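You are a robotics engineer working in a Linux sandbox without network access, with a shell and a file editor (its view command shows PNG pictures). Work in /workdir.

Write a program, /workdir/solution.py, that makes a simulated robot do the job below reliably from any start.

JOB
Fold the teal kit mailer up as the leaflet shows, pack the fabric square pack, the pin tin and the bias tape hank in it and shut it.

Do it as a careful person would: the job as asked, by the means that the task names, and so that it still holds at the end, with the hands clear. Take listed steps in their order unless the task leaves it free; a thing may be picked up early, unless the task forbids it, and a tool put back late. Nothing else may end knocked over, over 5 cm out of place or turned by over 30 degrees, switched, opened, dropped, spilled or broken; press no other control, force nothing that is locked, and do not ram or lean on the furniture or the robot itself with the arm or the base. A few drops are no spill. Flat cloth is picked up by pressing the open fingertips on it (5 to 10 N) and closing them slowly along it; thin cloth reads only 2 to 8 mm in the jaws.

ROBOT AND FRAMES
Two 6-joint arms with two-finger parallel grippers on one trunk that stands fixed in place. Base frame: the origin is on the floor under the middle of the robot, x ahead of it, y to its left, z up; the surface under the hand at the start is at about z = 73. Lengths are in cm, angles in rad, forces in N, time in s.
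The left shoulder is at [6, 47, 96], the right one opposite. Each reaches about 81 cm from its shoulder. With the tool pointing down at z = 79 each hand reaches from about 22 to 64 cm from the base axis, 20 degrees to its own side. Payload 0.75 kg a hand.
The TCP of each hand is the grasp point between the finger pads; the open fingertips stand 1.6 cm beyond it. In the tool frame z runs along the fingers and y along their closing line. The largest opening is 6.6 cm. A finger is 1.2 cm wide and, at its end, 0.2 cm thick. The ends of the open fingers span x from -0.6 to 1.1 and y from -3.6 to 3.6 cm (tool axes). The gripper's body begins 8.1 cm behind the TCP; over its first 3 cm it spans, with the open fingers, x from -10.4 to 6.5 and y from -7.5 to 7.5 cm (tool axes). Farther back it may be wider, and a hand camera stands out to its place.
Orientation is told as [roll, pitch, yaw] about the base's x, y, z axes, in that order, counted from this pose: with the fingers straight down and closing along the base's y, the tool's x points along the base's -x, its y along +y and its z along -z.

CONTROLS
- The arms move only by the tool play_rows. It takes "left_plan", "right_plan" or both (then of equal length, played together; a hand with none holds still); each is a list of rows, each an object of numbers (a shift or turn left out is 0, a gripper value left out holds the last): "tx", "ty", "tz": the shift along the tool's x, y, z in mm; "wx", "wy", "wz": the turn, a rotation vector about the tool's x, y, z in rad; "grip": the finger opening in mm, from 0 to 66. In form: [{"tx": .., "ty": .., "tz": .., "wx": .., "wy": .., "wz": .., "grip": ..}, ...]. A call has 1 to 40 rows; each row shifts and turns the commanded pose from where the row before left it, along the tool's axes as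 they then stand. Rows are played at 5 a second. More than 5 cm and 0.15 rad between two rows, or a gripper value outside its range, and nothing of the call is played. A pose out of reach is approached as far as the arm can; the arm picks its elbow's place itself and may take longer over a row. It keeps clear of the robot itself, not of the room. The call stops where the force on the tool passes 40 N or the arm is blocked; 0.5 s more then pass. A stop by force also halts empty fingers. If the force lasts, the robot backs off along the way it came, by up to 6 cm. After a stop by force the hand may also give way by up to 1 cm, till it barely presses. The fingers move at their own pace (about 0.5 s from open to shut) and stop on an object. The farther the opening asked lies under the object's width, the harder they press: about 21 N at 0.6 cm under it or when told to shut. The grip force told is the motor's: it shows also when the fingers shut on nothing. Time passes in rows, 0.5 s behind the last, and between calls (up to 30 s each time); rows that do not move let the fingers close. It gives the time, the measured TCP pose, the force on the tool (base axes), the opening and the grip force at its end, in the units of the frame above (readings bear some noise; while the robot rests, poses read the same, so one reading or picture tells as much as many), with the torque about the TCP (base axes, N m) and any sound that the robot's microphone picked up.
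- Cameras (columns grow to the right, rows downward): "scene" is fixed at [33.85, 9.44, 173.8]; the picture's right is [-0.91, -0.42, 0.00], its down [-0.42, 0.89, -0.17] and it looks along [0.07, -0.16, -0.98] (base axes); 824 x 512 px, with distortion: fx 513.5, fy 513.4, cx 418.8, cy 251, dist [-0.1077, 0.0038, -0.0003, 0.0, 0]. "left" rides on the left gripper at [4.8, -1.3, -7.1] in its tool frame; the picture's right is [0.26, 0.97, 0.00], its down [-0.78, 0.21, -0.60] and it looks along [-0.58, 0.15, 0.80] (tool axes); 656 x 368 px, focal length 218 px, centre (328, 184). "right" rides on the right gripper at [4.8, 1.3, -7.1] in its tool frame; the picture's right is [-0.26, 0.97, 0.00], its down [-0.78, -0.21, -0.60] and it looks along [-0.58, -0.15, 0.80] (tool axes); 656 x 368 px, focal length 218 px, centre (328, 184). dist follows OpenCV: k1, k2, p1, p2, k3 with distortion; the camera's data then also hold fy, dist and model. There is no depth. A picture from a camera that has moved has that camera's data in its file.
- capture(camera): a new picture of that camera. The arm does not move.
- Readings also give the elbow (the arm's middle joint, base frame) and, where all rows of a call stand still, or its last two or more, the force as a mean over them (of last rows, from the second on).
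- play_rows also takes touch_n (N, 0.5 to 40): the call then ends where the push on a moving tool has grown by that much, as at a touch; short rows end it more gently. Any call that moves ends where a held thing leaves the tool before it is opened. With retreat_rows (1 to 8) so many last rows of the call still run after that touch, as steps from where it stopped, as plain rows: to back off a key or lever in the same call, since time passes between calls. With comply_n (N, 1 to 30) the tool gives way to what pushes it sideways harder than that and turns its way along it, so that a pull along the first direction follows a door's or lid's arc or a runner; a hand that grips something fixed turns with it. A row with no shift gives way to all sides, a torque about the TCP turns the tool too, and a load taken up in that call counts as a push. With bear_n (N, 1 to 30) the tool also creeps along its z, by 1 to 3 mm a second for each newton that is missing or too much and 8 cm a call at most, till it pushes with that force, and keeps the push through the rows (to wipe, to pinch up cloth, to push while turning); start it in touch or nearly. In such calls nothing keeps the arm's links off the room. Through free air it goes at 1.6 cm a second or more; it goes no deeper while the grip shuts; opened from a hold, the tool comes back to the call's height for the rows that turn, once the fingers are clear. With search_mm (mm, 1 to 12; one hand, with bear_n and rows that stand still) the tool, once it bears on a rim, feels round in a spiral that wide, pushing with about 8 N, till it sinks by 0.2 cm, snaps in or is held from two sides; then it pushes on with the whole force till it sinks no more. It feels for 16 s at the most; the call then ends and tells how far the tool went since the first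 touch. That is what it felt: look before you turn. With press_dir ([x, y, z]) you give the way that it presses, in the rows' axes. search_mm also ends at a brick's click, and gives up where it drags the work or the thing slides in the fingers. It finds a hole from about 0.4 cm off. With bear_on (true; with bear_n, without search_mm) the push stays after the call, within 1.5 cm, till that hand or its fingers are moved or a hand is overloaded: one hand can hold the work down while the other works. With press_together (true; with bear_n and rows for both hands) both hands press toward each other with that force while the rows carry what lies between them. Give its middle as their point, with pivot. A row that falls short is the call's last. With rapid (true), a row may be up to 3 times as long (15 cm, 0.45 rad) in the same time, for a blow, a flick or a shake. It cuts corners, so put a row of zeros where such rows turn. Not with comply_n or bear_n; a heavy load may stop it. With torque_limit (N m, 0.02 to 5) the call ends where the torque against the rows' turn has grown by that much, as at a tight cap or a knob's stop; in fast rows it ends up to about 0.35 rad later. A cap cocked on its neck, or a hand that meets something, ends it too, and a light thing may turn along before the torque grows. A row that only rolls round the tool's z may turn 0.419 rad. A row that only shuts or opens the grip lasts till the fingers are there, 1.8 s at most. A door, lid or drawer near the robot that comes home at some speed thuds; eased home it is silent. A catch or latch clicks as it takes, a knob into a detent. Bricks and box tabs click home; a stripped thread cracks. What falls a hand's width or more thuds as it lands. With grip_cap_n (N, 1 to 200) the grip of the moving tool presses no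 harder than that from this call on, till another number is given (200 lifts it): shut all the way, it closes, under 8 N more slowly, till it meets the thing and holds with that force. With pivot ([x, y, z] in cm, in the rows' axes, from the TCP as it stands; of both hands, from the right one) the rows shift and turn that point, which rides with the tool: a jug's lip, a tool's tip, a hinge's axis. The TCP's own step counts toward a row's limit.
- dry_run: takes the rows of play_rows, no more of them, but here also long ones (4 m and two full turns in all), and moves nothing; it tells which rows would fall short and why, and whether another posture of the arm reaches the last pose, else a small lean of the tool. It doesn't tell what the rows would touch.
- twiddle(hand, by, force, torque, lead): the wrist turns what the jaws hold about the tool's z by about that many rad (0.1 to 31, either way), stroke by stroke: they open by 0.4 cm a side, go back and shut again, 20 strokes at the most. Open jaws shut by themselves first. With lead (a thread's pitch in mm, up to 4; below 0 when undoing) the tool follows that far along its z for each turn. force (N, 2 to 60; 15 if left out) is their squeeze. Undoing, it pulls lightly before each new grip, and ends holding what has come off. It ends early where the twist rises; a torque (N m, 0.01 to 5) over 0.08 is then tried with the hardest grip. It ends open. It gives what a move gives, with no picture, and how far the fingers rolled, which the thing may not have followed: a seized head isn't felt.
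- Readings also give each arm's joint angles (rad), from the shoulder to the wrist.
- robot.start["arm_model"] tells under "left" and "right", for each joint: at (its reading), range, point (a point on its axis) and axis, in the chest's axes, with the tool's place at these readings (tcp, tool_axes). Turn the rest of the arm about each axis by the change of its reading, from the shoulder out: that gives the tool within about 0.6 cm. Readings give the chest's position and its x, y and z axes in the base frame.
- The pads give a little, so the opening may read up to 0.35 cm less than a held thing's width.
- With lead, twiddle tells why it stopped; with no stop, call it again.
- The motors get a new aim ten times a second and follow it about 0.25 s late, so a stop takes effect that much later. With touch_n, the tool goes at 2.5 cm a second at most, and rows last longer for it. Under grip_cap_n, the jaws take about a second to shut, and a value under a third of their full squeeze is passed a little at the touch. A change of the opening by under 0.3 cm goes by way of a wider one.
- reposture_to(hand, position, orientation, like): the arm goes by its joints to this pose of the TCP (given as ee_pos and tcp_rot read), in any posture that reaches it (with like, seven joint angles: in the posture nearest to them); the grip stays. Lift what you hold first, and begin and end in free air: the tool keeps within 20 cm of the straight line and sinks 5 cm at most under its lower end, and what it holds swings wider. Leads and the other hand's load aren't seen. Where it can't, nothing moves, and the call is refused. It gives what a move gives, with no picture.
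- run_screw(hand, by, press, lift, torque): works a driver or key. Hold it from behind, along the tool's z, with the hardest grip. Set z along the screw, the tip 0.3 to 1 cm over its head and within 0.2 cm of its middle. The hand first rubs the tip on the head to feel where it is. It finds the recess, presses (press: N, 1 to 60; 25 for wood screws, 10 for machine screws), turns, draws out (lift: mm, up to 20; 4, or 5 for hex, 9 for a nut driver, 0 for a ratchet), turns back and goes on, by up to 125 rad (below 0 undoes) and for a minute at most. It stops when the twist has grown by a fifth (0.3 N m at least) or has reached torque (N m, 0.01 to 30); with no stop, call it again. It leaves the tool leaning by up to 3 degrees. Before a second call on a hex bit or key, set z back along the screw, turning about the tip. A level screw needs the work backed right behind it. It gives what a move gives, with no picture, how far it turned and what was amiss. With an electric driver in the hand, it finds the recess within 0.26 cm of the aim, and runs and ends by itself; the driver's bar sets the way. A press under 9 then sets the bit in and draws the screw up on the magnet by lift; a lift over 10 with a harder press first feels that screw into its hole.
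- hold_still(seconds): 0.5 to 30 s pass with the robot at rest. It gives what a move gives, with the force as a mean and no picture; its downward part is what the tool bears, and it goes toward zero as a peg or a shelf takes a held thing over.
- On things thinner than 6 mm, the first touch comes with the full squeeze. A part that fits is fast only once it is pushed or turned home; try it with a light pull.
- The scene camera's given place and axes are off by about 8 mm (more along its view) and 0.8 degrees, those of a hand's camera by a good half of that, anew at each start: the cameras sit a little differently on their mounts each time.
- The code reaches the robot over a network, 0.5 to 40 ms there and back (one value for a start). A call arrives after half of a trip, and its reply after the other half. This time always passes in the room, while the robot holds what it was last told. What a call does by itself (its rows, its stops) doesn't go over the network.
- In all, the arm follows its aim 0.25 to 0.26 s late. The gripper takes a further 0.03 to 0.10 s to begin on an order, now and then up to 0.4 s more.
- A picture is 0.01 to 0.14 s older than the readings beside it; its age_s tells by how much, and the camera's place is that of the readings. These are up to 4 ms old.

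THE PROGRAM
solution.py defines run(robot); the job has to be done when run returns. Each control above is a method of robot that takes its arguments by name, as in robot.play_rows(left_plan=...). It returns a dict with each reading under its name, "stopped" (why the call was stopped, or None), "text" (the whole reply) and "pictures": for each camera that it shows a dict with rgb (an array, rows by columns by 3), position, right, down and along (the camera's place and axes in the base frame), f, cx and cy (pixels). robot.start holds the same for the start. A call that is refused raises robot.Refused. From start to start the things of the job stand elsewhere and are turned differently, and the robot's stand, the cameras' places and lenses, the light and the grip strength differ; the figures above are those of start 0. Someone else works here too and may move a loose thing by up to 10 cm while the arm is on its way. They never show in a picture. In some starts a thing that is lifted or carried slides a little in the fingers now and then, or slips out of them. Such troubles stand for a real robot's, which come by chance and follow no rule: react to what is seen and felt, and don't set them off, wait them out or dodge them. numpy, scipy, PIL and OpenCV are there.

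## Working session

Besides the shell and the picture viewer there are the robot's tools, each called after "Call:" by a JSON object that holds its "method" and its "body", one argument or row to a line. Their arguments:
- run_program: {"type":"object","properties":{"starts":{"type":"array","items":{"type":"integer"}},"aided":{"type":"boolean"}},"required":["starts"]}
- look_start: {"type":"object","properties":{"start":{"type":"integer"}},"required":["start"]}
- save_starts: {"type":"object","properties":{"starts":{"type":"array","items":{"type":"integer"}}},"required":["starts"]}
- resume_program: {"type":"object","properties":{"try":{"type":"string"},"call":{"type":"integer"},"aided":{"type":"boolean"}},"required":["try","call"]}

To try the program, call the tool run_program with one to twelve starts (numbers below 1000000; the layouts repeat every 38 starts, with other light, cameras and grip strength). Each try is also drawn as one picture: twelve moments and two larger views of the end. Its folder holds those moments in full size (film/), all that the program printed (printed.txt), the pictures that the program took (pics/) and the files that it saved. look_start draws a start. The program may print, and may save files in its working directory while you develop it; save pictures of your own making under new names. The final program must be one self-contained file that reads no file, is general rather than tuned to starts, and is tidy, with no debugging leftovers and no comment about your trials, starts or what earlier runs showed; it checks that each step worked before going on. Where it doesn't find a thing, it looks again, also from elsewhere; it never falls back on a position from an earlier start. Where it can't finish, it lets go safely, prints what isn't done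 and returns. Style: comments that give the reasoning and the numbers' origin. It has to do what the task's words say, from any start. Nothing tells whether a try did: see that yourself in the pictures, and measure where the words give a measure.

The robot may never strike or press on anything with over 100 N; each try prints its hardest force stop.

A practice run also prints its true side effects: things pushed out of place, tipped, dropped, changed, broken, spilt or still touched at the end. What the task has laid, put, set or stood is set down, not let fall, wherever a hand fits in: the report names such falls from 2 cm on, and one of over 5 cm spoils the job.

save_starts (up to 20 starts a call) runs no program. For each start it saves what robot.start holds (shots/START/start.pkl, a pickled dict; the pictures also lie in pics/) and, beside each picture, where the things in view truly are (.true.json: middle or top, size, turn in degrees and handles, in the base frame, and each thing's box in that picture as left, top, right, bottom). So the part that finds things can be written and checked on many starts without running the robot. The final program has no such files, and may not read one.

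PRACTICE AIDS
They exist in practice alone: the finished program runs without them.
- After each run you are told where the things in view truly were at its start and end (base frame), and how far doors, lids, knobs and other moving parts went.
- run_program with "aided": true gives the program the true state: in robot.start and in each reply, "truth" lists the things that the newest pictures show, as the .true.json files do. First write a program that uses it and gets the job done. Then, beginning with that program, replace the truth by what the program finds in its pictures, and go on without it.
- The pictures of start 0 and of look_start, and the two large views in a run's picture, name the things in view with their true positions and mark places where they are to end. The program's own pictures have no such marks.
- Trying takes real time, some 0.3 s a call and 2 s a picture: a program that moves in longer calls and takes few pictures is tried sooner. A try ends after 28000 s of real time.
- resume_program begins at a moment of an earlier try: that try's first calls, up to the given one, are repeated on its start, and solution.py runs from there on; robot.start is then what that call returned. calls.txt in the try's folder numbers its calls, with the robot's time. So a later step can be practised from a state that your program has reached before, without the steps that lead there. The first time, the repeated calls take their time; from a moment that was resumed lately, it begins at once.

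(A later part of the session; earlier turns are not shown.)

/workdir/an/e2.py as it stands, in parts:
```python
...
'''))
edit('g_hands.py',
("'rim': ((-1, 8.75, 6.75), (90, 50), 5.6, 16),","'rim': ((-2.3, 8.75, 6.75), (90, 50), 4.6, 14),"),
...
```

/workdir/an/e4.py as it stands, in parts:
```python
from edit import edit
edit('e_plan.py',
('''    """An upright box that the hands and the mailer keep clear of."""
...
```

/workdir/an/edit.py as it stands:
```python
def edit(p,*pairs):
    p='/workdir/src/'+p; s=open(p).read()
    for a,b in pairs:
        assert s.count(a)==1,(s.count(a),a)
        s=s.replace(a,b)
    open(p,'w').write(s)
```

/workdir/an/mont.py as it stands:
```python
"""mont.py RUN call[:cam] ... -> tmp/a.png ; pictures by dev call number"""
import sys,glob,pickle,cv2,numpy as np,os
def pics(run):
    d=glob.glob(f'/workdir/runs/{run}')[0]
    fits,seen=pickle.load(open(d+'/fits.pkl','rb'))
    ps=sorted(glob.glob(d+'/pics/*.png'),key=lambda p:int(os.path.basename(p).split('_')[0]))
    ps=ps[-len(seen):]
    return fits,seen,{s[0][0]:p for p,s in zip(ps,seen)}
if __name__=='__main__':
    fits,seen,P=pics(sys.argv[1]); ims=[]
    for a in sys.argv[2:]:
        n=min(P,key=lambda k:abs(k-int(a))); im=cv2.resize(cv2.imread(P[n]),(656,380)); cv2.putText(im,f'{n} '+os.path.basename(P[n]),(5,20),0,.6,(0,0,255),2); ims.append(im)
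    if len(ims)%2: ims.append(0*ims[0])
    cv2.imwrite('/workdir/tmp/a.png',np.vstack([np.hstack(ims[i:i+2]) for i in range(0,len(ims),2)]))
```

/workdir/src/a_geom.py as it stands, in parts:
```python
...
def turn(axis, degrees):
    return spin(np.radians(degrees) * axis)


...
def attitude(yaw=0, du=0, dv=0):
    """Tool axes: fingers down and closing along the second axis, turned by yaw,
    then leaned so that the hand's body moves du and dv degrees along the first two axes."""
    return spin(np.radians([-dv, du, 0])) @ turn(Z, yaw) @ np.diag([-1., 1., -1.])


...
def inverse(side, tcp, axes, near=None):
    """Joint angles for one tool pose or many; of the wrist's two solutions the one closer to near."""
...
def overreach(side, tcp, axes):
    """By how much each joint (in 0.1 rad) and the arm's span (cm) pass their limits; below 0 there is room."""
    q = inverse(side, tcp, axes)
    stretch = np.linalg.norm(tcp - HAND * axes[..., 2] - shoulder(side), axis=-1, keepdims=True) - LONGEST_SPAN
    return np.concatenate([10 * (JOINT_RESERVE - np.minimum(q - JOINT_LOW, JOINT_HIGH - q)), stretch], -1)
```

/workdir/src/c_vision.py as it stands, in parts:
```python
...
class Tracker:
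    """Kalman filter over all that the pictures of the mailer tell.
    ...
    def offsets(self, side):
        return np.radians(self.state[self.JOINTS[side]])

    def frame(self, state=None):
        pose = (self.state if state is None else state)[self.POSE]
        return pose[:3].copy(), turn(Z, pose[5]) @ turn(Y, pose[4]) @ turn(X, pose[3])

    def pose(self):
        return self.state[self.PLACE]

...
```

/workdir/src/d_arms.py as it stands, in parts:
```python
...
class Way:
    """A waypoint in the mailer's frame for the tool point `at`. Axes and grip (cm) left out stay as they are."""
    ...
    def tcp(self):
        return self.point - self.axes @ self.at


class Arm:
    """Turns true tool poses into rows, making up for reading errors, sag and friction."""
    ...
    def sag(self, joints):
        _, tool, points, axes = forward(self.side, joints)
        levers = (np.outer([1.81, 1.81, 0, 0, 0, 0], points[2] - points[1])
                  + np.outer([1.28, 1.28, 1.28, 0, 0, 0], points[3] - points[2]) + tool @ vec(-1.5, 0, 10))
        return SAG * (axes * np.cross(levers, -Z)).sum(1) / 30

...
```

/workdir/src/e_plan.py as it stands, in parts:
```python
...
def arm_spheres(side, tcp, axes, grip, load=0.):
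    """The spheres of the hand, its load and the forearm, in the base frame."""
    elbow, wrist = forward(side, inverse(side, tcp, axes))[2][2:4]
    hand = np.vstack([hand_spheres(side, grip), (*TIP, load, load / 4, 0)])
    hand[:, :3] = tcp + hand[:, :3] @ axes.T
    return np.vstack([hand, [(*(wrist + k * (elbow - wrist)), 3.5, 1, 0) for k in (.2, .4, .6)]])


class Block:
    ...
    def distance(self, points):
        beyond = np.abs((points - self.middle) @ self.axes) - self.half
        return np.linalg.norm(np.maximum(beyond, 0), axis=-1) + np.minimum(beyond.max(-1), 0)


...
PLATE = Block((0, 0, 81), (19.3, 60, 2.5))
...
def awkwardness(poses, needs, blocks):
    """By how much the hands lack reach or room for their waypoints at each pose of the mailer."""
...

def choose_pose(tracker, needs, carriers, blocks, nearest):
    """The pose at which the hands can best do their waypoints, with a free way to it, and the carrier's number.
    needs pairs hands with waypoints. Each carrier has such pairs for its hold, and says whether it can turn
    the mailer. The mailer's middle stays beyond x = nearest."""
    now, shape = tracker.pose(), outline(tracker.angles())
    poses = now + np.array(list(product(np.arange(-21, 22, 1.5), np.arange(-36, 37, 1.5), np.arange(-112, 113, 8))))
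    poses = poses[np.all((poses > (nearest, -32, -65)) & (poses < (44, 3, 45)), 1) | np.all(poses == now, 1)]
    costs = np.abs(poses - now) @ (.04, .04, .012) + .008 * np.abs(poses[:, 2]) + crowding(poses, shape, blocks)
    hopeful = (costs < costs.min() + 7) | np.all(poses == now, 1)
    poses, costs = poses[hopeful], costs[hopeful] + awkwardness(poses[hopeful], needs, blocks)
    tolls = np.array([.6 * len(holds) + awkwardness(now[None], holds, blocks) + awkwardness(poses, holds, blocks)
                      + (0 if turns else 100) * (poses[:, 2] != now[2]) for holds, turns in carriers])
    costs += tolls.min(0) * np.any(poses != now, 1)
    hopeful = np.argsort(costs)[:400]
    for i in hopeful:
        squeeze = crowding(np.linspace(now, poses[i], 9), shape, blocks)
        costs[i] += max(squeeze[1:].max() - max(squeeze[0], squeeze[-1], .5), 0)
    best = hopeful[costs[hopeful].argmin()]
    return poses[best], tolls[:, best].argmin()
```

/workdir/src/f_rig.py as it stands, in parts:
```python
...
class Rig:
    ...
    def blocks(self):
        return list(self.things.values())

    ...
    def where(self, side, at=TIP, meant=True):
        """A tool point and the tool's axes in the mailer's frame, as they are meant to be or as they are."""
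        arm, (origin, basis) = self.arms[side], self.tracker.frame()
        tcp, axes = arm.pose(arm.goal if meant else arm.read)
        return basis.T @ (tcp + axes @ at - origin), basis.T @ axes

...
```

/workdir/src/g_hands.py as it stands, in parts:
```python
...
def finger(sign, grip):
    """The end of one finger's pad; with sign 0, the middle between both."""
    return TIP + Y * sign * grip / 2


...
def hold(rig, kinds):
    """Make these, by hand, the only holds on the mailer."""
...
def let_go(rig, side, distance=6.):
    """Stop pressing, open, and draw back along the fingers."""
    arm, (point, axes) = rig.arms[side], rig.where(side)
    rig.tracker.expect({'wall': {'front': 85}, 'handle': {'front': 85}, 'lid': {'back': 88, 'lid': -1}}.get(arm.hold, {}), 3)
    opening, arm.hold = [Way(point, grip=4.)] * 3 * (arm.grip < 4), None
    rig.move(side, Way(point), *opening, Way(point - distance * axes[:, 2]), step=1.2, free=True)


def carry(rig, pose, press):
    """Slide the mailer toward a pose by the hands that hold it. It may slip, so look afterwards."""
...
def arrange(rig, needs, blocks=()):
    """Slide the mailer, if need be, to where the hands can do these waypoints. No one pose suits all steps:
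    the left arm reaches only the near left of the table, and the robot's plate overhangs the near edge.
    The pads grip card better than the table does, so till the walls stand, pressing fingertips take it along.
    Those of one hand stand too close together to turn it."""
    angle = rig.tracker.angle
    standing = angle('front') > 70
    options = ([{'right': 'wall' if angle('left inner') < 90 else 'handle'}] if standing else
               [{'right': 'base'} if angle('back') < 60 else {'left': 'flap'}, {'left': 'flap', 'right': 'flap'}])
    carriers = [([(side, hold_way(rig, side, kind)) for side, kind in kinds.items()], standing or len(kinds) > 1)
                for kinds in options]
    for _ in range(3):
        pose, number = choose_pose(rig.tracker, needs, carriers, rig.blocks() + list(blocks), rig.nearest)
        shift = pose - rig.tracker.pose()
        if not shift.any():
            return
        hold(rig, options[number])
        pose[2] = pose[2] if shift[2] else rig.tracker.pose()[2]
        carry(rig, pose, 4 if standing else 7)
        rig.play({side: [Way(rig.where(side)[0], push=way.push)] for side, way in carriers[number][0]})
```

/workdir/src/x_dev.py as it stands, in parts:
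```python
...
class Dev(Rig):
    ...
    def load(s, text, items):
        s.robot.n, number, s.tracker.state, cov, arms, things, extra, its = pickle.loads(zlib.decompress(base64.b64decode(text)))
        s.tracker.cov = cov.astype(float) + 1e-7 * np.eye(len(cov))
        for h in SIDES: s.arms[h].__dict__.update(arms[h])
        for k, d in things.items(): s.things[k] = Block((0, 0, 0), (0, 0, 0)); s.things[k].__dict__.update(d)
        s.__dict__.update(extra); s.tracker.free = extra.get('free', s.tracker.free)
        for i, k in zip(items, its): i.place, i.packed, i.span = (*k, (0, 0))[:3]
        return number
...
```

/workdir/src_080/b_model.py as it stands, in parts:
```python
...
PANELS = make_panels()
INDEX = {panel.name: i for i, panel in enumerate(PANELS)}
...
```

```bash
cd /workdir/an && cat lib.py && cat > tmp1.py <<'E'
from lib import *
import base64,zlib
from mont import pics
for run,n in (('081_start16',33),('081_start37',41)):
    fits,seen,P=pics(run)
    rec,state,who=min(seen,key=lambda s:abs(s[0][0]-n))
    T=Tracker(); T.state=state.copy(); print(run,'read',rec[3],'off',T.offsets('right'),T.pose())
    a=Arm('right',pickle.load(open('../shots/0/start.pkl','rb')),T)
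    o,B=T.frame(); up=attitude(0,-8); panel=PANELS[INDEX['left inner']]
    for name,pt,ang in (('land',(0,16.8,.65),-6.2),('down',(0,15.7,.3),-2.7),('tilt',(0,15.7,.3),25),('tilt',(0,15.7,.3),52)):
        w=Way(pt,turn(panel.axis,ang)@up,6.37,finger(-1,6.37)); tcp=o+B@w.tcp(); ax=B@w.axes; q=inverse('right',tcp,ax)
        sp=arm_spheres('right',tcp,ax,6.37); d=PLATE.distance(sp[:,:3])-sp[:,3]
        print(name,q,'sag',a.sag(q)[1].round(3),'over',overreach('right',tcp,ax),'plate',d.min().round(1),sp[d.argmin()])
    m=pickle.load(open(f'../runs/{run}/marks.pkl','rb'))
    d=pickle.loads(zlib.decompress(base64.b64decode(m[22][1])))
    for k,b in d[5].items(): print('  ',k,b['middle'].round(1),b['half'].round(1),np.degrees(np.arctan2(b['axes'][1,0],b['axes'][0,0])).round())
E
python tmp1.py; python mont.py 081_start37 22 28 36 41
```

```text
import sys,pickle,time,glob,json
for f in sorted(glob.glob('/workdir/src/[a-w]_*.py')): exec(compile(open(f).read(),f,'exec'))
np.set_printoptions(precision=2,suppress=True,linewidth=170)
def joints(h,p,R,at=TIP): return np.degrees(inverse(h,vec(*p)-R@at,R))
081_start16 read [ 1.18  1.22  0.47 -0.15  1.46  1.14] off [ 0.01  0.   -0.   -0.01 -0.01 -0.05] [ 33.48 -12.53   6.86]
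land [ 1.19  1.35  0.29 -0.17  1.53  1.08] sag 0.026 over [-17.26   2.64   3.43 -27.46  -5.41 -18.43   1.22] plate 4.0 [25.26  8.87 82.1   2.    1.    0.  ]
down [ 1.17  1.14  0.73 -0.15  1.25  1.1 ] sag 0.026 over [-17.45   0.47  -1.   -27.68  -8.2  -18.22  -0.86] plate 4.2 [25.45  7.25 82.07  2.    1.    0.  ]
tilt [1.07 0.81 1.41 0.28 0.49 0.77] sag 0.023 over [-18.48  -2.75  -7.81 -26.43  -1.43 -21.52  -9.55] plate 4.7 [26.01  2.65 83.34  2.    1.    0.  ]
tilt [ 0.95  0.78  1.74  1.99  0.48 -0.93] sag 0.021 over [-19.66  -3.13 -11.07  -9.34  -1.28 -19.86 -15.82] plate 5.3 [26.55 -1.91 82.37  2.    1.    0.  ]
   plate [ 0.  0. 81.] [19.3 60.   2.5] 0.0
   fabric square pack [61.8 17.3 74. ] [2.5 2.5 1. ] 90.0
   pin tin [54.1 18.1 74. ] [3.3 2.  1. ] 83.0
   bias tape hank [46.4 17.7 74. ] [3.9 1.9 1. ] 90.0
   tray [54.4 17.7 73.6] [12.6  6.5  0.6] 1.0
   envelope 0 [ 59.8 -47.6  74.8] [17.9 11.9  1.8] 0.0
   leaflet [85.6 -6.8 73. ] [20.  25.2  4. ] 0.0
   leaflet top [92.6 -6.8 73. ] [20.  25.2 16. ] 0.0
081_start37 read [ 1.26  0.73  1.49 -0.32  0.93  1.01] off [-0.04  0.01 -0.01  0.11  0.01  0.04] [ 31.42 -22.03  16.67]
land [ 1.22  0.77  1.48 -0.23  0.91  1.06] sag 0.021 over [-16.98  -3.2   -8.51 -26.95  -5.55 -18.55 -10.8 ] plate -1.6 [19.67 -2.34 82.1   2.    1.    0.  ]
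down [ 1.19  0.72  1.58 -0.19  0.8   1.03] sag 0.021 over [-17.28  -3.67  -9.52 -27.25  -4.46 -18.89 -12.69] plate -1.2 [20.14 -3.9  82.06  2.    1.    0.  ]
tilt [1.03 0.57 1.94 0.76 0.32 0.07] sag 0.018 over [-18.93  -5.22 -10.35 -21.55   0.32 -28.47 -20.22] plate 0.2 [21.47 -8.34 83.34  2.    1.    0.  ]
tilt [ 0.83  0.63  2.12  1.97  0.7  -1.23] sag 0.017 over [-20.85  -4.6   -8.45  -9.45  -3.55 -16.93 -24.77] plate 1.5 [ 22.79 -12.73  82.37   2.     1.     0.  ]
   plate [ 0.  0. 81.] [19.3 60.   2.5] 0.0
   fabric square pack [31.8  7.8 74. ] [2.6 2.6 1. ] 59.0
   pin tin [36.8 14.  74. ] [2.  3.3 1. ] 50.0
   bias tape hank [40.3 20.5 74. ] [1.9 3.9 1. ] 58.0
   tray [36.2 13.7 73.6] [12.5  6.5  0.6] 59.0
   envelope 0 [ 60.9 -58.5  74.8] [18.  12.5  1.8] 5.0
   leaflet [ 81.6 -22.   73. ] [20.  25.2  4. ] 0.0
   leaflet top [ 88.6 -22.   73. ] [20.  25.2 16. ] 0.0
```

View /workdir/tmp/a.png

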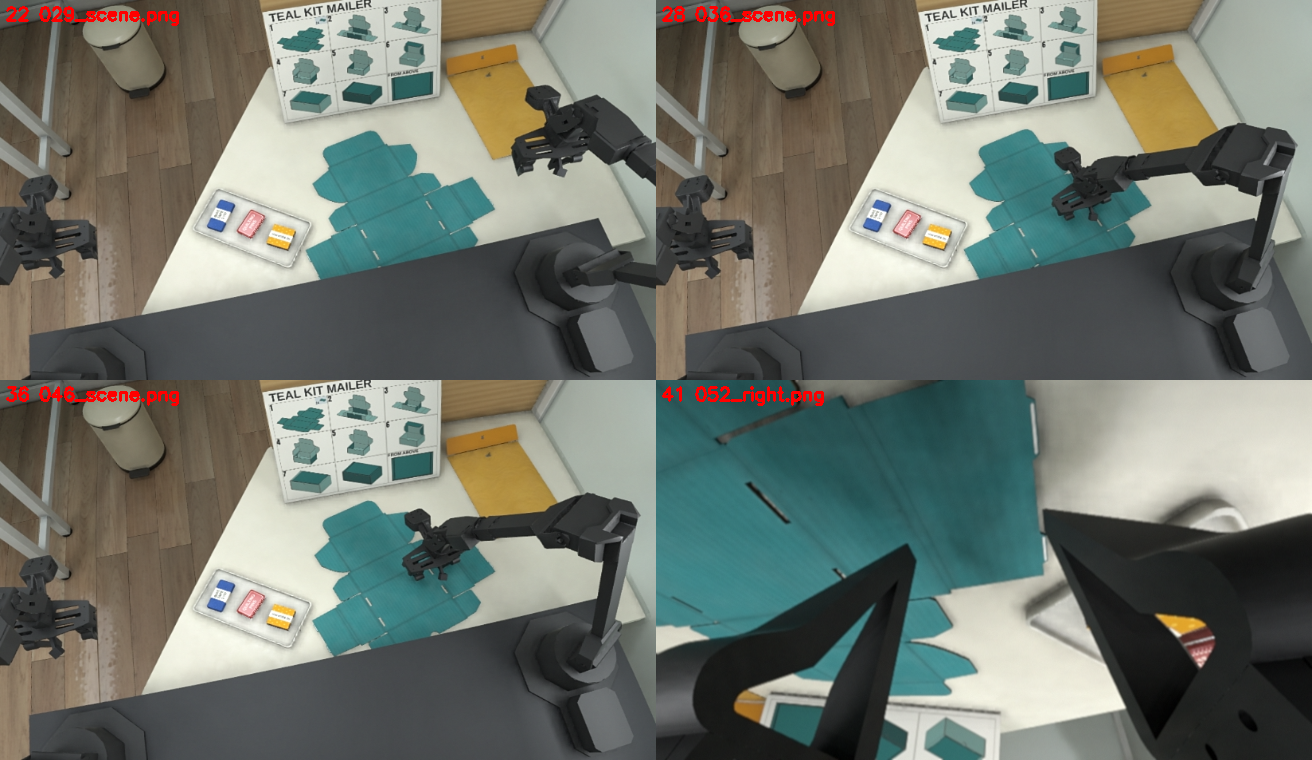

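```bash
cd /workdir && rm -rf src_081 && cp -r src src_081 && cd an && python - <<'E'
from edit import edit
edit('g_hands.py',
("    opening, arm.hold = [Way(point, grip=4.)] * 3 * (arm.grip < 4), None\n",
 "    opening, arm.hold = [Way(point, grip=4.)] * 3 if arm.grip < 4 else [], None\n"),
('''    for _ in range(3):
        pose, number = choose_pose(rig.tracker, needs, carriers, rig.blocks() + list(blocks), rig.nearest)
        shift = pose - rig.tracker.pose()
        if not shift.any():
            return
        hold(rig, options[number])
        pose[2] = pose[2] if shift[2] else rig.tracker.pose()[2]
        carry(rig, pose, 4 if standing else 7)
''','''    lost = 0.
    for _ in range(5):
        bother = [.15 + .45 * sum(rig.arms[side].hold != kind for side, kind in kinds.items()) for kinds in options]
        pose, number = choose_pose(rig.tracker, needs, carriers, bother, rig.blocks() + list(blocks), rig.nearest)
        shift = pose - rig.tracker.pose()
        if not shift.any():
            return
        hold(rig, options[number])
        pose[2] = pose[2] if shift[2] else rig.tracker.pose()[2]
        # The arm's play and the pads' slip swallow up to 1.5 cm of a stroke. The next one makes up for that.
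        heading = shift * (1, 1, 0) / (np.linalg.norm(shift[:2]) + 1e-9)
        pose += lost * heading
        carry(rig, pose, 4 if standing else 7)
        lost = np.clip((pose - rig.tracker.pose()) @ heading, 0, 1.5)
'''))
edit('e_plan.py',
("def choose_pose(tracker, needs, carriers, blocks, nearest):","def choose_pose(tracker, needs, carriers, bother, blocks, nearest):"),
("""the mailer. The mailer's middle stays beyond x = nearest.\"\"\"""","""the mailer; bother is the cost of taking each hold. The mailer's middle stays beyond x = nearest.\"\"\""""),
("""    tolls = np.array([.6 * len(holds) + awkwardness(now[None], holds, blocks) + awkwardness(poses, holds, blocks)
                      + (0 if turns else 100) * (poses[:, 2] != now[2]) for holds, turns in carriers])
""","""    tolls = np.array([cost + awkwardness(now[None], holds, blocks) + awkwardness(poses, holds, blocks)
                      + (0 if turns else 100) * (poses[:, 2] != now[2]) for (holds, turns), cost in zip(carriers, bother)])
"""),
("""        beyond = np.abs((points - self.middle) @ self.axes) - self.half
        return np.linalg.norm(np.maximum(beyond, 0), axis=-1) + np.minimum(beyond.max(-1), 0)
""","""        \"\"\"Below 0 it is the way out of the block: sideways, if that is loose, for then it would be shoved.\"\"\"
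        beyond = np.abs((points - self.middle) @ self.axes) - self.half
        depth = np.where(self.loose & (beyond[..., 2] < 0), beyond[..., :2].max(-1), beyond.max(-1))
        return np.linalg.norm(np.maximum(beyond, 0), axis=-1) + np.minimum(depth, 0)
"""))
E
grep -n "clearance\|\.distance(" ../src/*.py
```

```text
../src/e_plan.py:52:def clearance(blocks, points):
../src/e_plan.py:53:    return np.min([block.distance(points) for block in blocks], 0)
../src/e_plan.py:81:        nearest = np.min([distances.min(0), apart.min(1), centres[:, 2] - TABLE_Z, clearance(self.blocks, centres)], 0)
../src/e_plan.py:145:        lack = np.maximum(1.2 - block.distance(points).min(1), 0)
../src/e_plan.py:156:        room = (spheres[:, 3] + spheres[:, 4] - clearance(blocks, places[:, 1:])).max(1)
../src/i_pack.py:92:        lack = max(overreach(side, way.tcp(), axes).max() + .5, (body[:, 3] - clearance(blocks, body[:, :3])).max() + 1, 0)
```

```bash
cd /workdir && wc -l src/*.py && cat src/g_hands.py
```

```text
   132 src/a_geom.py
   101 src/b_model.py
   288 src/c_vision.py
   109 src/d_arms.py
   184 src/e_plan.py
   182 src/f_rig.py
   168 src/g_hands.py
   286 src/h_fold.py
   186 src/i_pack.py
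   128 src/j_shut.py
   132 src/k_main.py
   101 src/x_dev.py
  1997 total
# ---------------------------------------------------------------- holding and sliding the mailer

WIDE = 6.2  # an opening that leaves the fingers room to give either way


def finger(sign, grip):
    """The end of one finger's pad; with sign 0, the middle between both."""
    return TIP + Y * sign * grip / 2


def tip_drop(axes):
    """How far the lowest corner of a fingertip, 1.2 by 0.2 cm, lies under its middle."""
    return .55 * abs(axes[2, 0]) + .2 * abs(axes[2, 1])


def between(first, last, step):
    return np.linspace(first, last, 2 + int(abs(last - first) / step))


def spot(rig, name, flat, folds):
    """A point of a panel and the panel's axes in the mailer's frame, with some creases changed."""
    rotations, shifts = place_panels(np.zeros(3), np.eye(3), with_folds(rig.tracker.angles(), folds))
    return rotations[INDEX[name]] @ vec(*flat) + shifts[INDEX[name]], rotations[INDEX[name]]


def drawn_back(way, distance):
    return way.but(point=way.point - distance * way.axes[:, 2], push=(0, 0, 0))


def shifted(way, u, v, z):
    return way.but(point=way.point + vec(u, v, z))


def check_pinch(rig, side, name):
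    """Card between the pads reads 0.18 cm or more, empty jaws 0.01."""
    if not .08 < rig.width(side) < 1.2:
        raise Setback(f'the {side} hand has no hold of the {name}')


def on_wing(rig, side, back, wing, slant, grip=SHUT, out=3.3, below=0., lid=0.):
    """The hand along a wing, with the end of its rear finger so far out from the crease and below the card's middle."""
    s = SIDES[side]
    point, axes = spot(rig, f'{side} wing', (16.8 + out / 2, s * (8.2 + out), CARD / 2 - below),
                       {'back': back, 'lid': lid, f'{side} wing': wing})
    return Way(point, axes @ turn(Z, -s * slant) @ attitude(180, 0, 90 * s), grip, finger(-s, grip))


def on_lid(rig, side, back=88, lid=0, press=8):
    """Wing and lid pinched together from the side. This steers the back wall and presses the mailer down."""
    return on_wing(rig, side, back, 0, 22, out=-1, lid=lid).but(push=-press * Z)


def hold_way(rig, side, kind):
    """The blank weighs less than its creases resist, so one hand holds it down while the other folds.
    Two fingertips press on the base, on a side flap or on a finished side wall's rim, or the jaws pinch the
    front wall or the lid. The hand leans away from the middle, which leaves that free for the other."""
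    if kind == 'lid':
        return on_lid(rig, side)
    s = SIDES[side]
    (u, v, z), (yaw, lean), grip, press = {'base': ((0, 3, CARD), (0, 0), WIDE, 10),
                                           'flap': ((0, 15.3, CARD), (90, 31), WIDE, 18),
                                           'rim': ((-2.3, 8.75, 6.75), (90, 50), 4.6, 14),
                                           'wall': ((-5.65, 3, 3.3), (-90, 30), SHUT, 8),
                                           'handle': ((-5.65, 3, 3.5), (-90, 8), SHUT, 4)}[kind]
    axes = attitude(s * yaw, 0, s * lean)
    return Way((u, s * v, z + tip_drop(axes)), axes, grip, push=-press * Z)


def press_on(rig, side, way):
    """Look from 3 cm over a waypoint, correct the aim just short of it, and bear on it."""
    rig.reach(side, drawn_back(way, 5), drawn_back(way, 3))
    rig.look(side)
    rig.move(side, drawn_back(way, 1), free=True)
    rig.move(side, drawn_back(way, 0), way, step=.5)


def pinch_wall(rig, side, way):
    fork = way.but(grip=4., push=(0, 0, 0))
    rig.reach(side, drawn_back(fork, 5.5))
    rig.look(side)
    fork = shifted(fork, -2.5 * cosd(rig.tracker.angle('front')), 0, 0)
    rig.move(side, drawn_back(fork, 4), fork, *[way.but(grip=grip, push=(0, 0, 0)) for grip in (2.5, 1.2, SHUT, SHUT)],
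             way, step=1.2)
    check_pinch(rig, side, 'front wall')
    rig.tracker.expect({'front': 89}, 2)


def pinch_lid(rig, side):
    way, angle = partial(on_wing, rig, side, wing=0, slant=22), rig.tracker.angle
    below = 2.5 - 2.5 * sind(angle(f'{side} wing'))
    rig.reach(side, way(angle('back'), grip=5, out=8, below=below))
    rig.look(side)
    start = angle('back')
    rig.move(side, *(way(start, grip=grip, out=out, below=below * grip / 5) for grip, out in ((5, 7), (5, -1), (2.5, -1))),
             *(way(back, out=-1) for back in (start, start, *between(start, 88, 6))), on_lid(rig, side), step=1.2)
    check_pinch(rig, side, 'lid')
    rig.tracker.expect({'back': 87, 'lid': 0, f'{side} wing': 0}, 3)


def hold(rig, kinds):
    """Make these, by hand, the only holds on the mailer."""
    for side, arm in rig.arms.items():
        if arm.hold not in (None, kinds.get(side)):
            let_go(rig, side)
    for side, kind in kinds.items():
        if rig.arms[side].hold:
            continue
        if kind == 'lid':
            pinch_lid(rig, side)
        else:
            (pinch_wall if kind in ('wall', 'handle') else press_on)(rig, side, hold_way(rig, side, kind))
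        rig.arms[side].hold = kind


def release(rig):
    hold(rig, {})


def let_go(rig, side, distance=6.):
    """Stop pressing, open, and draw back along the fingers."""
    arm, (point, axes) = rig.arms[side], rig.where(side)
    rig.tracker.expect({'wall': {'front': 85}, 'handle': {'front': 85}, 'lid': {'back': 88, 'lid': -1}}.get(arm.hold, {}), 3)
    opening, arm.hold = [Way(point, grip=4.)] * 3 if arm.grip < 4 else [], None
    rig.move(side, Way(point), *opening, Way(point - distance * axes[:, 2]), step=1.2, free=True)


def carry(rig, pose, press):
    """Slide the mailer toward a pose by the hands that hold it. It may slip, so look afterwards."""
    start, paths = rig.tracker.pose(), {}
    for side in (side for side, arm in rig.arms.items() if arm.hold):
        point, axes = rig.where(side)
        ways = [Way(vec(x, y, TABLE_Z) + turn(Z, yaw) @ point, turn(Z, yaw) @ axes, push=-press * Z)
                for x, y, yaw in np.linspace(start, pose, 7)]
        # The table drags with 0.6 of the press, which would hold the soft arm back and wedge it down.
        paths[side] = [ways[0], *(way.but(push=way.push + .6 * press * unit(way.point - last.point))
                                  for last, way in zip(ways, ways[1:])), ways[-1]]
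    rig.play(paths, step=1, frame=BASE)
    rig.tracker.state[Tracker.PLACE] = start + .9 * (pose - start)
    rig.tracker.loosen(np.abs(pose - start) @ (.1, .1, .04))
    rig.look('scene', *paths)


def arrange(rig, needs, blocks=()):
    """Slide the mailer, if need be, to where the hands can do these waypoints. No one pose suits all steps:
    the left arm reaches only the near left of the table, and the robot's plate overhangs the near edge.
    The pads grip card better than the table does, so till the walls stand, pressing fingertips take it along.
    Those of one hand stand too close together to turn it."""
    angle = rig.tracker.angle
    standing = angle('front') > 70
    options = ([{'right': 'wall' if angle('left inner') < 90 else 'handle'}] if standing else
               [{'right': 'base'} if angle('back') < 60 else {'left': 'flap'}, {'left': 'flap', 'right': 'flap'}])
    carriers = [([(side, hold_way(rig, side, kind)) for side, kind in kinds.items()], standing or len(kinds) > 1)
                for kinds in options]
    lost = 0.
    for _ in range(5):
        bother = [.15 + .45 * sum(rig.arms[side].hold != kind for side, kind in kinds.items()) for kinds in options]
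        pose, number = choose_pose(rig.tracker, needs, carriers, bother, rig.blocks() + list(blocks), rig.nearest)
        shift = pose - rig.tracker.pose()
        if not shift.any():
            return
        hold(rig, options[number])
        pose[2] = pose[2] if shift[2] else rig.tracker.pose()[2]
        # The arm's play and the pads' slip swallow up to 1.5 cm of a stroke. The next one makes up for that.
        heading = shift * (1, 1, 0) / (np.linalg.norm(shift[:2]) + 1e-9)
        pose += lost * heading
        carry(rig, pose, 4 if standing else 7)
        lost = np.clip((pose - rig.tracker.pose()) @ heading, 0, 1.5)
        rig.play({side: [Way(rig.where(side)[0], push=way.push)] for side, way in carriers[number][0]})
```

```bash
cd /workdir && cat src/e_plan.py
```

```text
# ---------------------------------------------------------------- keeping clear

def hand_spheres(side, grip):
    """The hand as spheres in its tool frame: x, y, z, radius, the room that each is to keep, and its finger.
    The sizes are those of the gripper's outline in the pictures."""
    spheres = []
    for sign in (1, -1):
        for depth in (.5, 1.5, 2.6, 4, 5.6, 7.5):
            radius, half_width = .1 + .2 * min(depth, 6.5), .5 + .34 * min(depth, 6.5)
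            spheres += [(TIP[0] + k * (half_width - radius), sign * (grip / 2 + radius), TIP[2] - depth,
                         radius, .3, sign) for k in (-1, 0, 1)]
    spheres += [(x, y, -8.9, 1.8, 1.2, 0) for x in (-1.2, 1.6) for y in (-6, -3, 0, 3, 6)]  # the fingers' rail
    spheres += [(4.7, -1.3 * SIDES[side], -8.2, 2, 1, 0),                                     # the camera
                (-8.5, 0, -11.8, 3.3, 1, 0), (-4.5, 0, -12.3, 1.9, 1, 0)]                    # the empty mount
    spheres += [(0, 0, z, 3.4, 1, 0) for z in (-13, -17, -21)]                               # the wrist
    return np.array(spheres)


def arm_spheres(side, tcp, axes, grip, load=0.):
    """The spheres of the hand, its load and the forearm, in the base frame."""
    elbow, wrist = forward(side, inverse(side, tcp, axes))[2][2:4]
    hand = np.vstack([hand_spheres(side, grip), (*TIP, load, load / 4, 0)])
    hand[:, :3] = tcp + hand[:, :3] @ axes.T
    return np.vstack([hand, [(*(wrist + k * (elbow - wrist)), 3.5, 1, 0) for k in (.2, .4, .6)]])


class Block:
    """An upright box that the hands and the mailer keep clear of. A loose one takes no harm from a slight nudge."""

    def __init__(self, middle, half, yaw=0., loose=False):
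        self.middle, self.half, self.axes, self.loose = vec(*middle), vec(*half), turn(Z, yaw), loose

    @classmethod
    def around(cls, points, margin, low, high, loose=False):
        """The smallest block over these points of the table, between two heights above it."""
        middle, size, yaw = cv2.minAreaRect(np.float32(points[:, :2]))
        return cls((*middle, TABLE_Z + (low + high) / 2), (*(vec(*size) / 2 + margin), (high - low) / 2), yaw, loose)

    def distance(self, points):
        """Below 0 it is the way out of the block: sideways, if that is loose, for then it would be shoved."""
        beyond = np.abs((points - self.middle) @ self.axes) - self.half
        depth = np.where(self.loose & (beyond[..., 2] < 0), beyond[..., :2].max(-1), beyond.max(-1))
        return np.linalg.norm(np.maximum(beyond, 0), axis=-1) + np.minimum(depth, 0)


# The board that carries the arms, and 1.3 cm more: the robot guards it by its readings, which are off by about that.
PLATE = Block((0, 0, 81), (19.3, 60, 2.5))
RIM_NORMALS = np.array([np.resize(p.normals, (10, 3)) for p in PANELS])
RIM_OFFSETS = np.array([np.resize((p.corners * p.normals).sum(1), 10) for p in PANELS])


def clearance(blocks, points):
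    return np.min([block.distance(points) for block in blocks], 0)


def panel_distances(placed, points):
    """From each panel to each point."""
    flat = (points - placed[1][:, None]) @ placed[0]
    beyond = (RIM_NORMALS @ flat.transpose(0, 2, 1) - RIM_OFFSETS[..., None]).max(1)
    return np.hypot(np.maximum(beyond, 0), flat[..., 2] - CARD / 2) - CARD / 2


class Planner:
    """Turns the hand at each waypoint, and shifts the loose ones, till it is clear of everything and in reach."""

    def __init__(self, arm, blocks, other):
        self.side, self.load, self.blocks, self.other = arm.side, arm.load, blocks, other
        self.frame, self.angles = arm.tracker.frame(), arm.tracker.angles()

    def misfit(self, way, placed, change):
        """By how much each sphere (cm) and each joint (0.1 rad) lacks room."""
        origin, basis = self.frame
        axes = basis @ spin(change[:3]) @ way.axes
        tcp = origin + basis @ (way.point + 10 * change[3:]) - axes @ way.at
        spheres = arm_spheres(self.side, tcp, axes, way.grip, self.load)
        centres, (radius, room, finger) = spheres[:, :3], spheres[:, 3:].T
        distances = panel_distances(placed, centres)
        working = (finger != 0) & (finger * way.at[1] >= 0)
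        distances[np.ix_([INDEX[name] for name in way.touching], working)] = np.inf
        apart = cdist(centres, self.other[:, :3]) - self.other[:, 3] - 1
        nearest = np.min([distances.min(0), apart.min(1), centres[:, 2] - TABLE_Z, clearance(self.blocks, centres)], 0)
        lack = (radius + room - nearest) * (way.loose or np.linalg.norm(centres - tcp - axes @ way.at, axis=1) > 1)
        return np.maximum(np.r_[lack, overreach(self.side, tcp, axes)], 0)

    def refine(self, ways):
        """Damped Gauss-Newton over all waypoints."""
        placed = [place_panels(*self.frame, with_folds(self.angles, way.folds)) for way in ways]
        count = len(ways)
        # Two penalties keep the change small and even: on itself and on its steps from one waypoint to the next.
        firmness = np.ravel([[30 / way.slack] * 3 + [1 if way.loose else 1e3] * 3 for way in ways])
        steps = np.kron(np.diff(np.eye(count), axis=0), np.diag([3.] * 3 + [1.] * 3))
        prior = np.diag(firmness ** 2) + steps.T @ steps

        def misfits(changes):
            return np.array([self.misfit(*k) for k in zip(ways, placed, changes.reshape(-1, 6))])

        changes, damping = np.zeros(6 * count), 3.
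        lack = misfits(changes)
        for _ in range(12):
            normal, gradient = prior.copy(), prior @ changes
            for i in np.flatnonzero(lack.any(1)):
                part = slice(6 * i, 6 * i + (6 if ways[i].loose else 3))
                slopes = np.array([self.misfit(ways[i], placed[i], changes[6 * i:6 * i + 6] + nudge) - lack[i]
                                   for nudge in .003 * np.eye(6)[:part.stop - part.start]]) / .003
                normal[part, part] += slopes @ slopes.T
                gradient[part] += slopes @ lack[i]
            for _ in range(4):
                tried = changes - np.linalg.solve(normal + damping * np.eye(len(normal)), gradient)
                tried_lack = misfits(tried)
                gain = (lack ** 2).sum() + changes @ prior @ changes - (tried_lack ** 2).sum() - tried @ prior @ tried
                damping *= .5 if gain > 0 else 5
                if gain > 0:
                    changes, lack = tried, tried_lack
                    break
            if gain < .003:
                break
        return [way.but(point=way.point + 10 * change[3:], axes=spin(change[:3]) @ way.axes)
                for way, change in zip(ways, changes.reshape(-1, 6))]


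def with_folds(angles, folds):
    angles = angles.copy()
    for name, angle in folds.items():
        angles[INDEX[name]] = angle
    return angles


def outline(angles):
    """Points about 1.6 cm apart along the panels' edges, in the mailer's frame."""
    rotations, shifts = place_panels(np.zeros(3), np.eye(3), angles)
    owner, flat = (column[::4] for column in edge_samples()[:2])
    return np.einsum('nij,nj->ni', rotations[owner], flat) + shifts[owner]


def put(poses, points):
    """Points of the mailer's frame in the base frame, for each of its poses (x, y, yaw)."""
    x, y = rotated(points[:, 0], points[:, 1], np.radians(poses[:, 2:]))
    return np.stack([x + poses[:, :1], y + poses[:, 1:2], np.broadcast_to(TABLE_Z + points[:, 2], x.shape)], -1)


def crowding(poses, points, blocks):
    """The cost of the mailer lacking 1.2 cm of room, twice the error of its sliding, at each pose."""
    points, cost = put(poses, points), 0
    for block in blocks:
        lack = np.maximum(1.2 - block.distance(points).min(1), 0)
        cost = cost + (np.maximum(lack, 4 * (lack - 1.3)) if block.loose else 3 * lack)
    return cost


def awkwardness(poses, needs, blocks):
    """By how much the hands lack reach or room for their waypoints at each pose of the mailer."""
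    lacks, bases = [], Rotation.from_euler('z', poses[:, 2:], degrees=True).as_matrix()
    for side, way in needs:
        spheres = hand_spheres(side, way.grip)
        places = put(poses, np.vstack([way.tcp(), way.tcp() + spheres[:, :3] @ way.axes.T]))
        room = (spheres[:, 3] + spheres[:, 4] - clearance(blocks, places[:, 1:])).max(1)
        reach = overreach(side, places[:, 0], bases @ way.axes).max(1)
        # The planner turns the hand for a fingertip that merely touches a panel, which wins about 2 cm.
        lacks.append(np.maximum(np.maximum(room, reach) + (-2 if way.touching else .2), 0))
    worst = np.max(lacks, 0)
    return worst + worst ** 2 / 2 + np.mean(lacks, 0)


def choose_pose(tracker, needs, carriers, bother, blocks, nearest):
    """The pose at which the hands can best do their waypoints, with a free way to it, and the carrier's number.
    needs pairs hands with waypoints. Each carrier has such pairs for its hold, and says whether it can turn
    the mailer; bother is the cost of taking each hold. The mailer's middle stays beyond x = nearest."""
    now, shape = tracker.pose(), outline(tracker.angles())
    poses = now + np.array(list(product(np.arange(-21, 22, 1.5), np.arange(-36, 37, 1.5), np.arange(-112, 113, 8))))
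    poses = poses[np.all((poses > (nearest, -32, -65)) & (poses < (44, 3, 45)), 1) | np.all(poses == now, 1)]
    costs = np.abs(poses - now) @ (.04, .04, .012) + .008 * np.abs(poses[:, 2]) + crowding(poses, shape, blocks)
    hopeful = (costs < costs.min() + 7) | np.all(poses == now, 1)
    poses, costs = poses[hopeful], costs[hopeful] + awkwardness(poses[hopeful], needs, blocks)
    tolls = np.array([cost + awkwardness(now[None], holds, blocks) + awkwardness(poses, holds, blocks)
                      + (0 if turns else 100) * (poses[:, 2] != now[2]) for (holds, turns), cost in zip(carriers, bother)])
    costs += tolls.min(0) * np.any(poses != now, 1)
    hopeful = np.argsort(costs)[:400]
    for i in hopeful:
        squeeze = crowding(np.linspace(now, poses[i], 9), shape, blocks)
        costs[i] += max(squeeze[1:].max() - max(squeeze[0], squeeze[-1], .5), 0)
    best = hopeful[costs[hopeful].argmin()]
    return poses[best], tolls[:, best].argmin()
```

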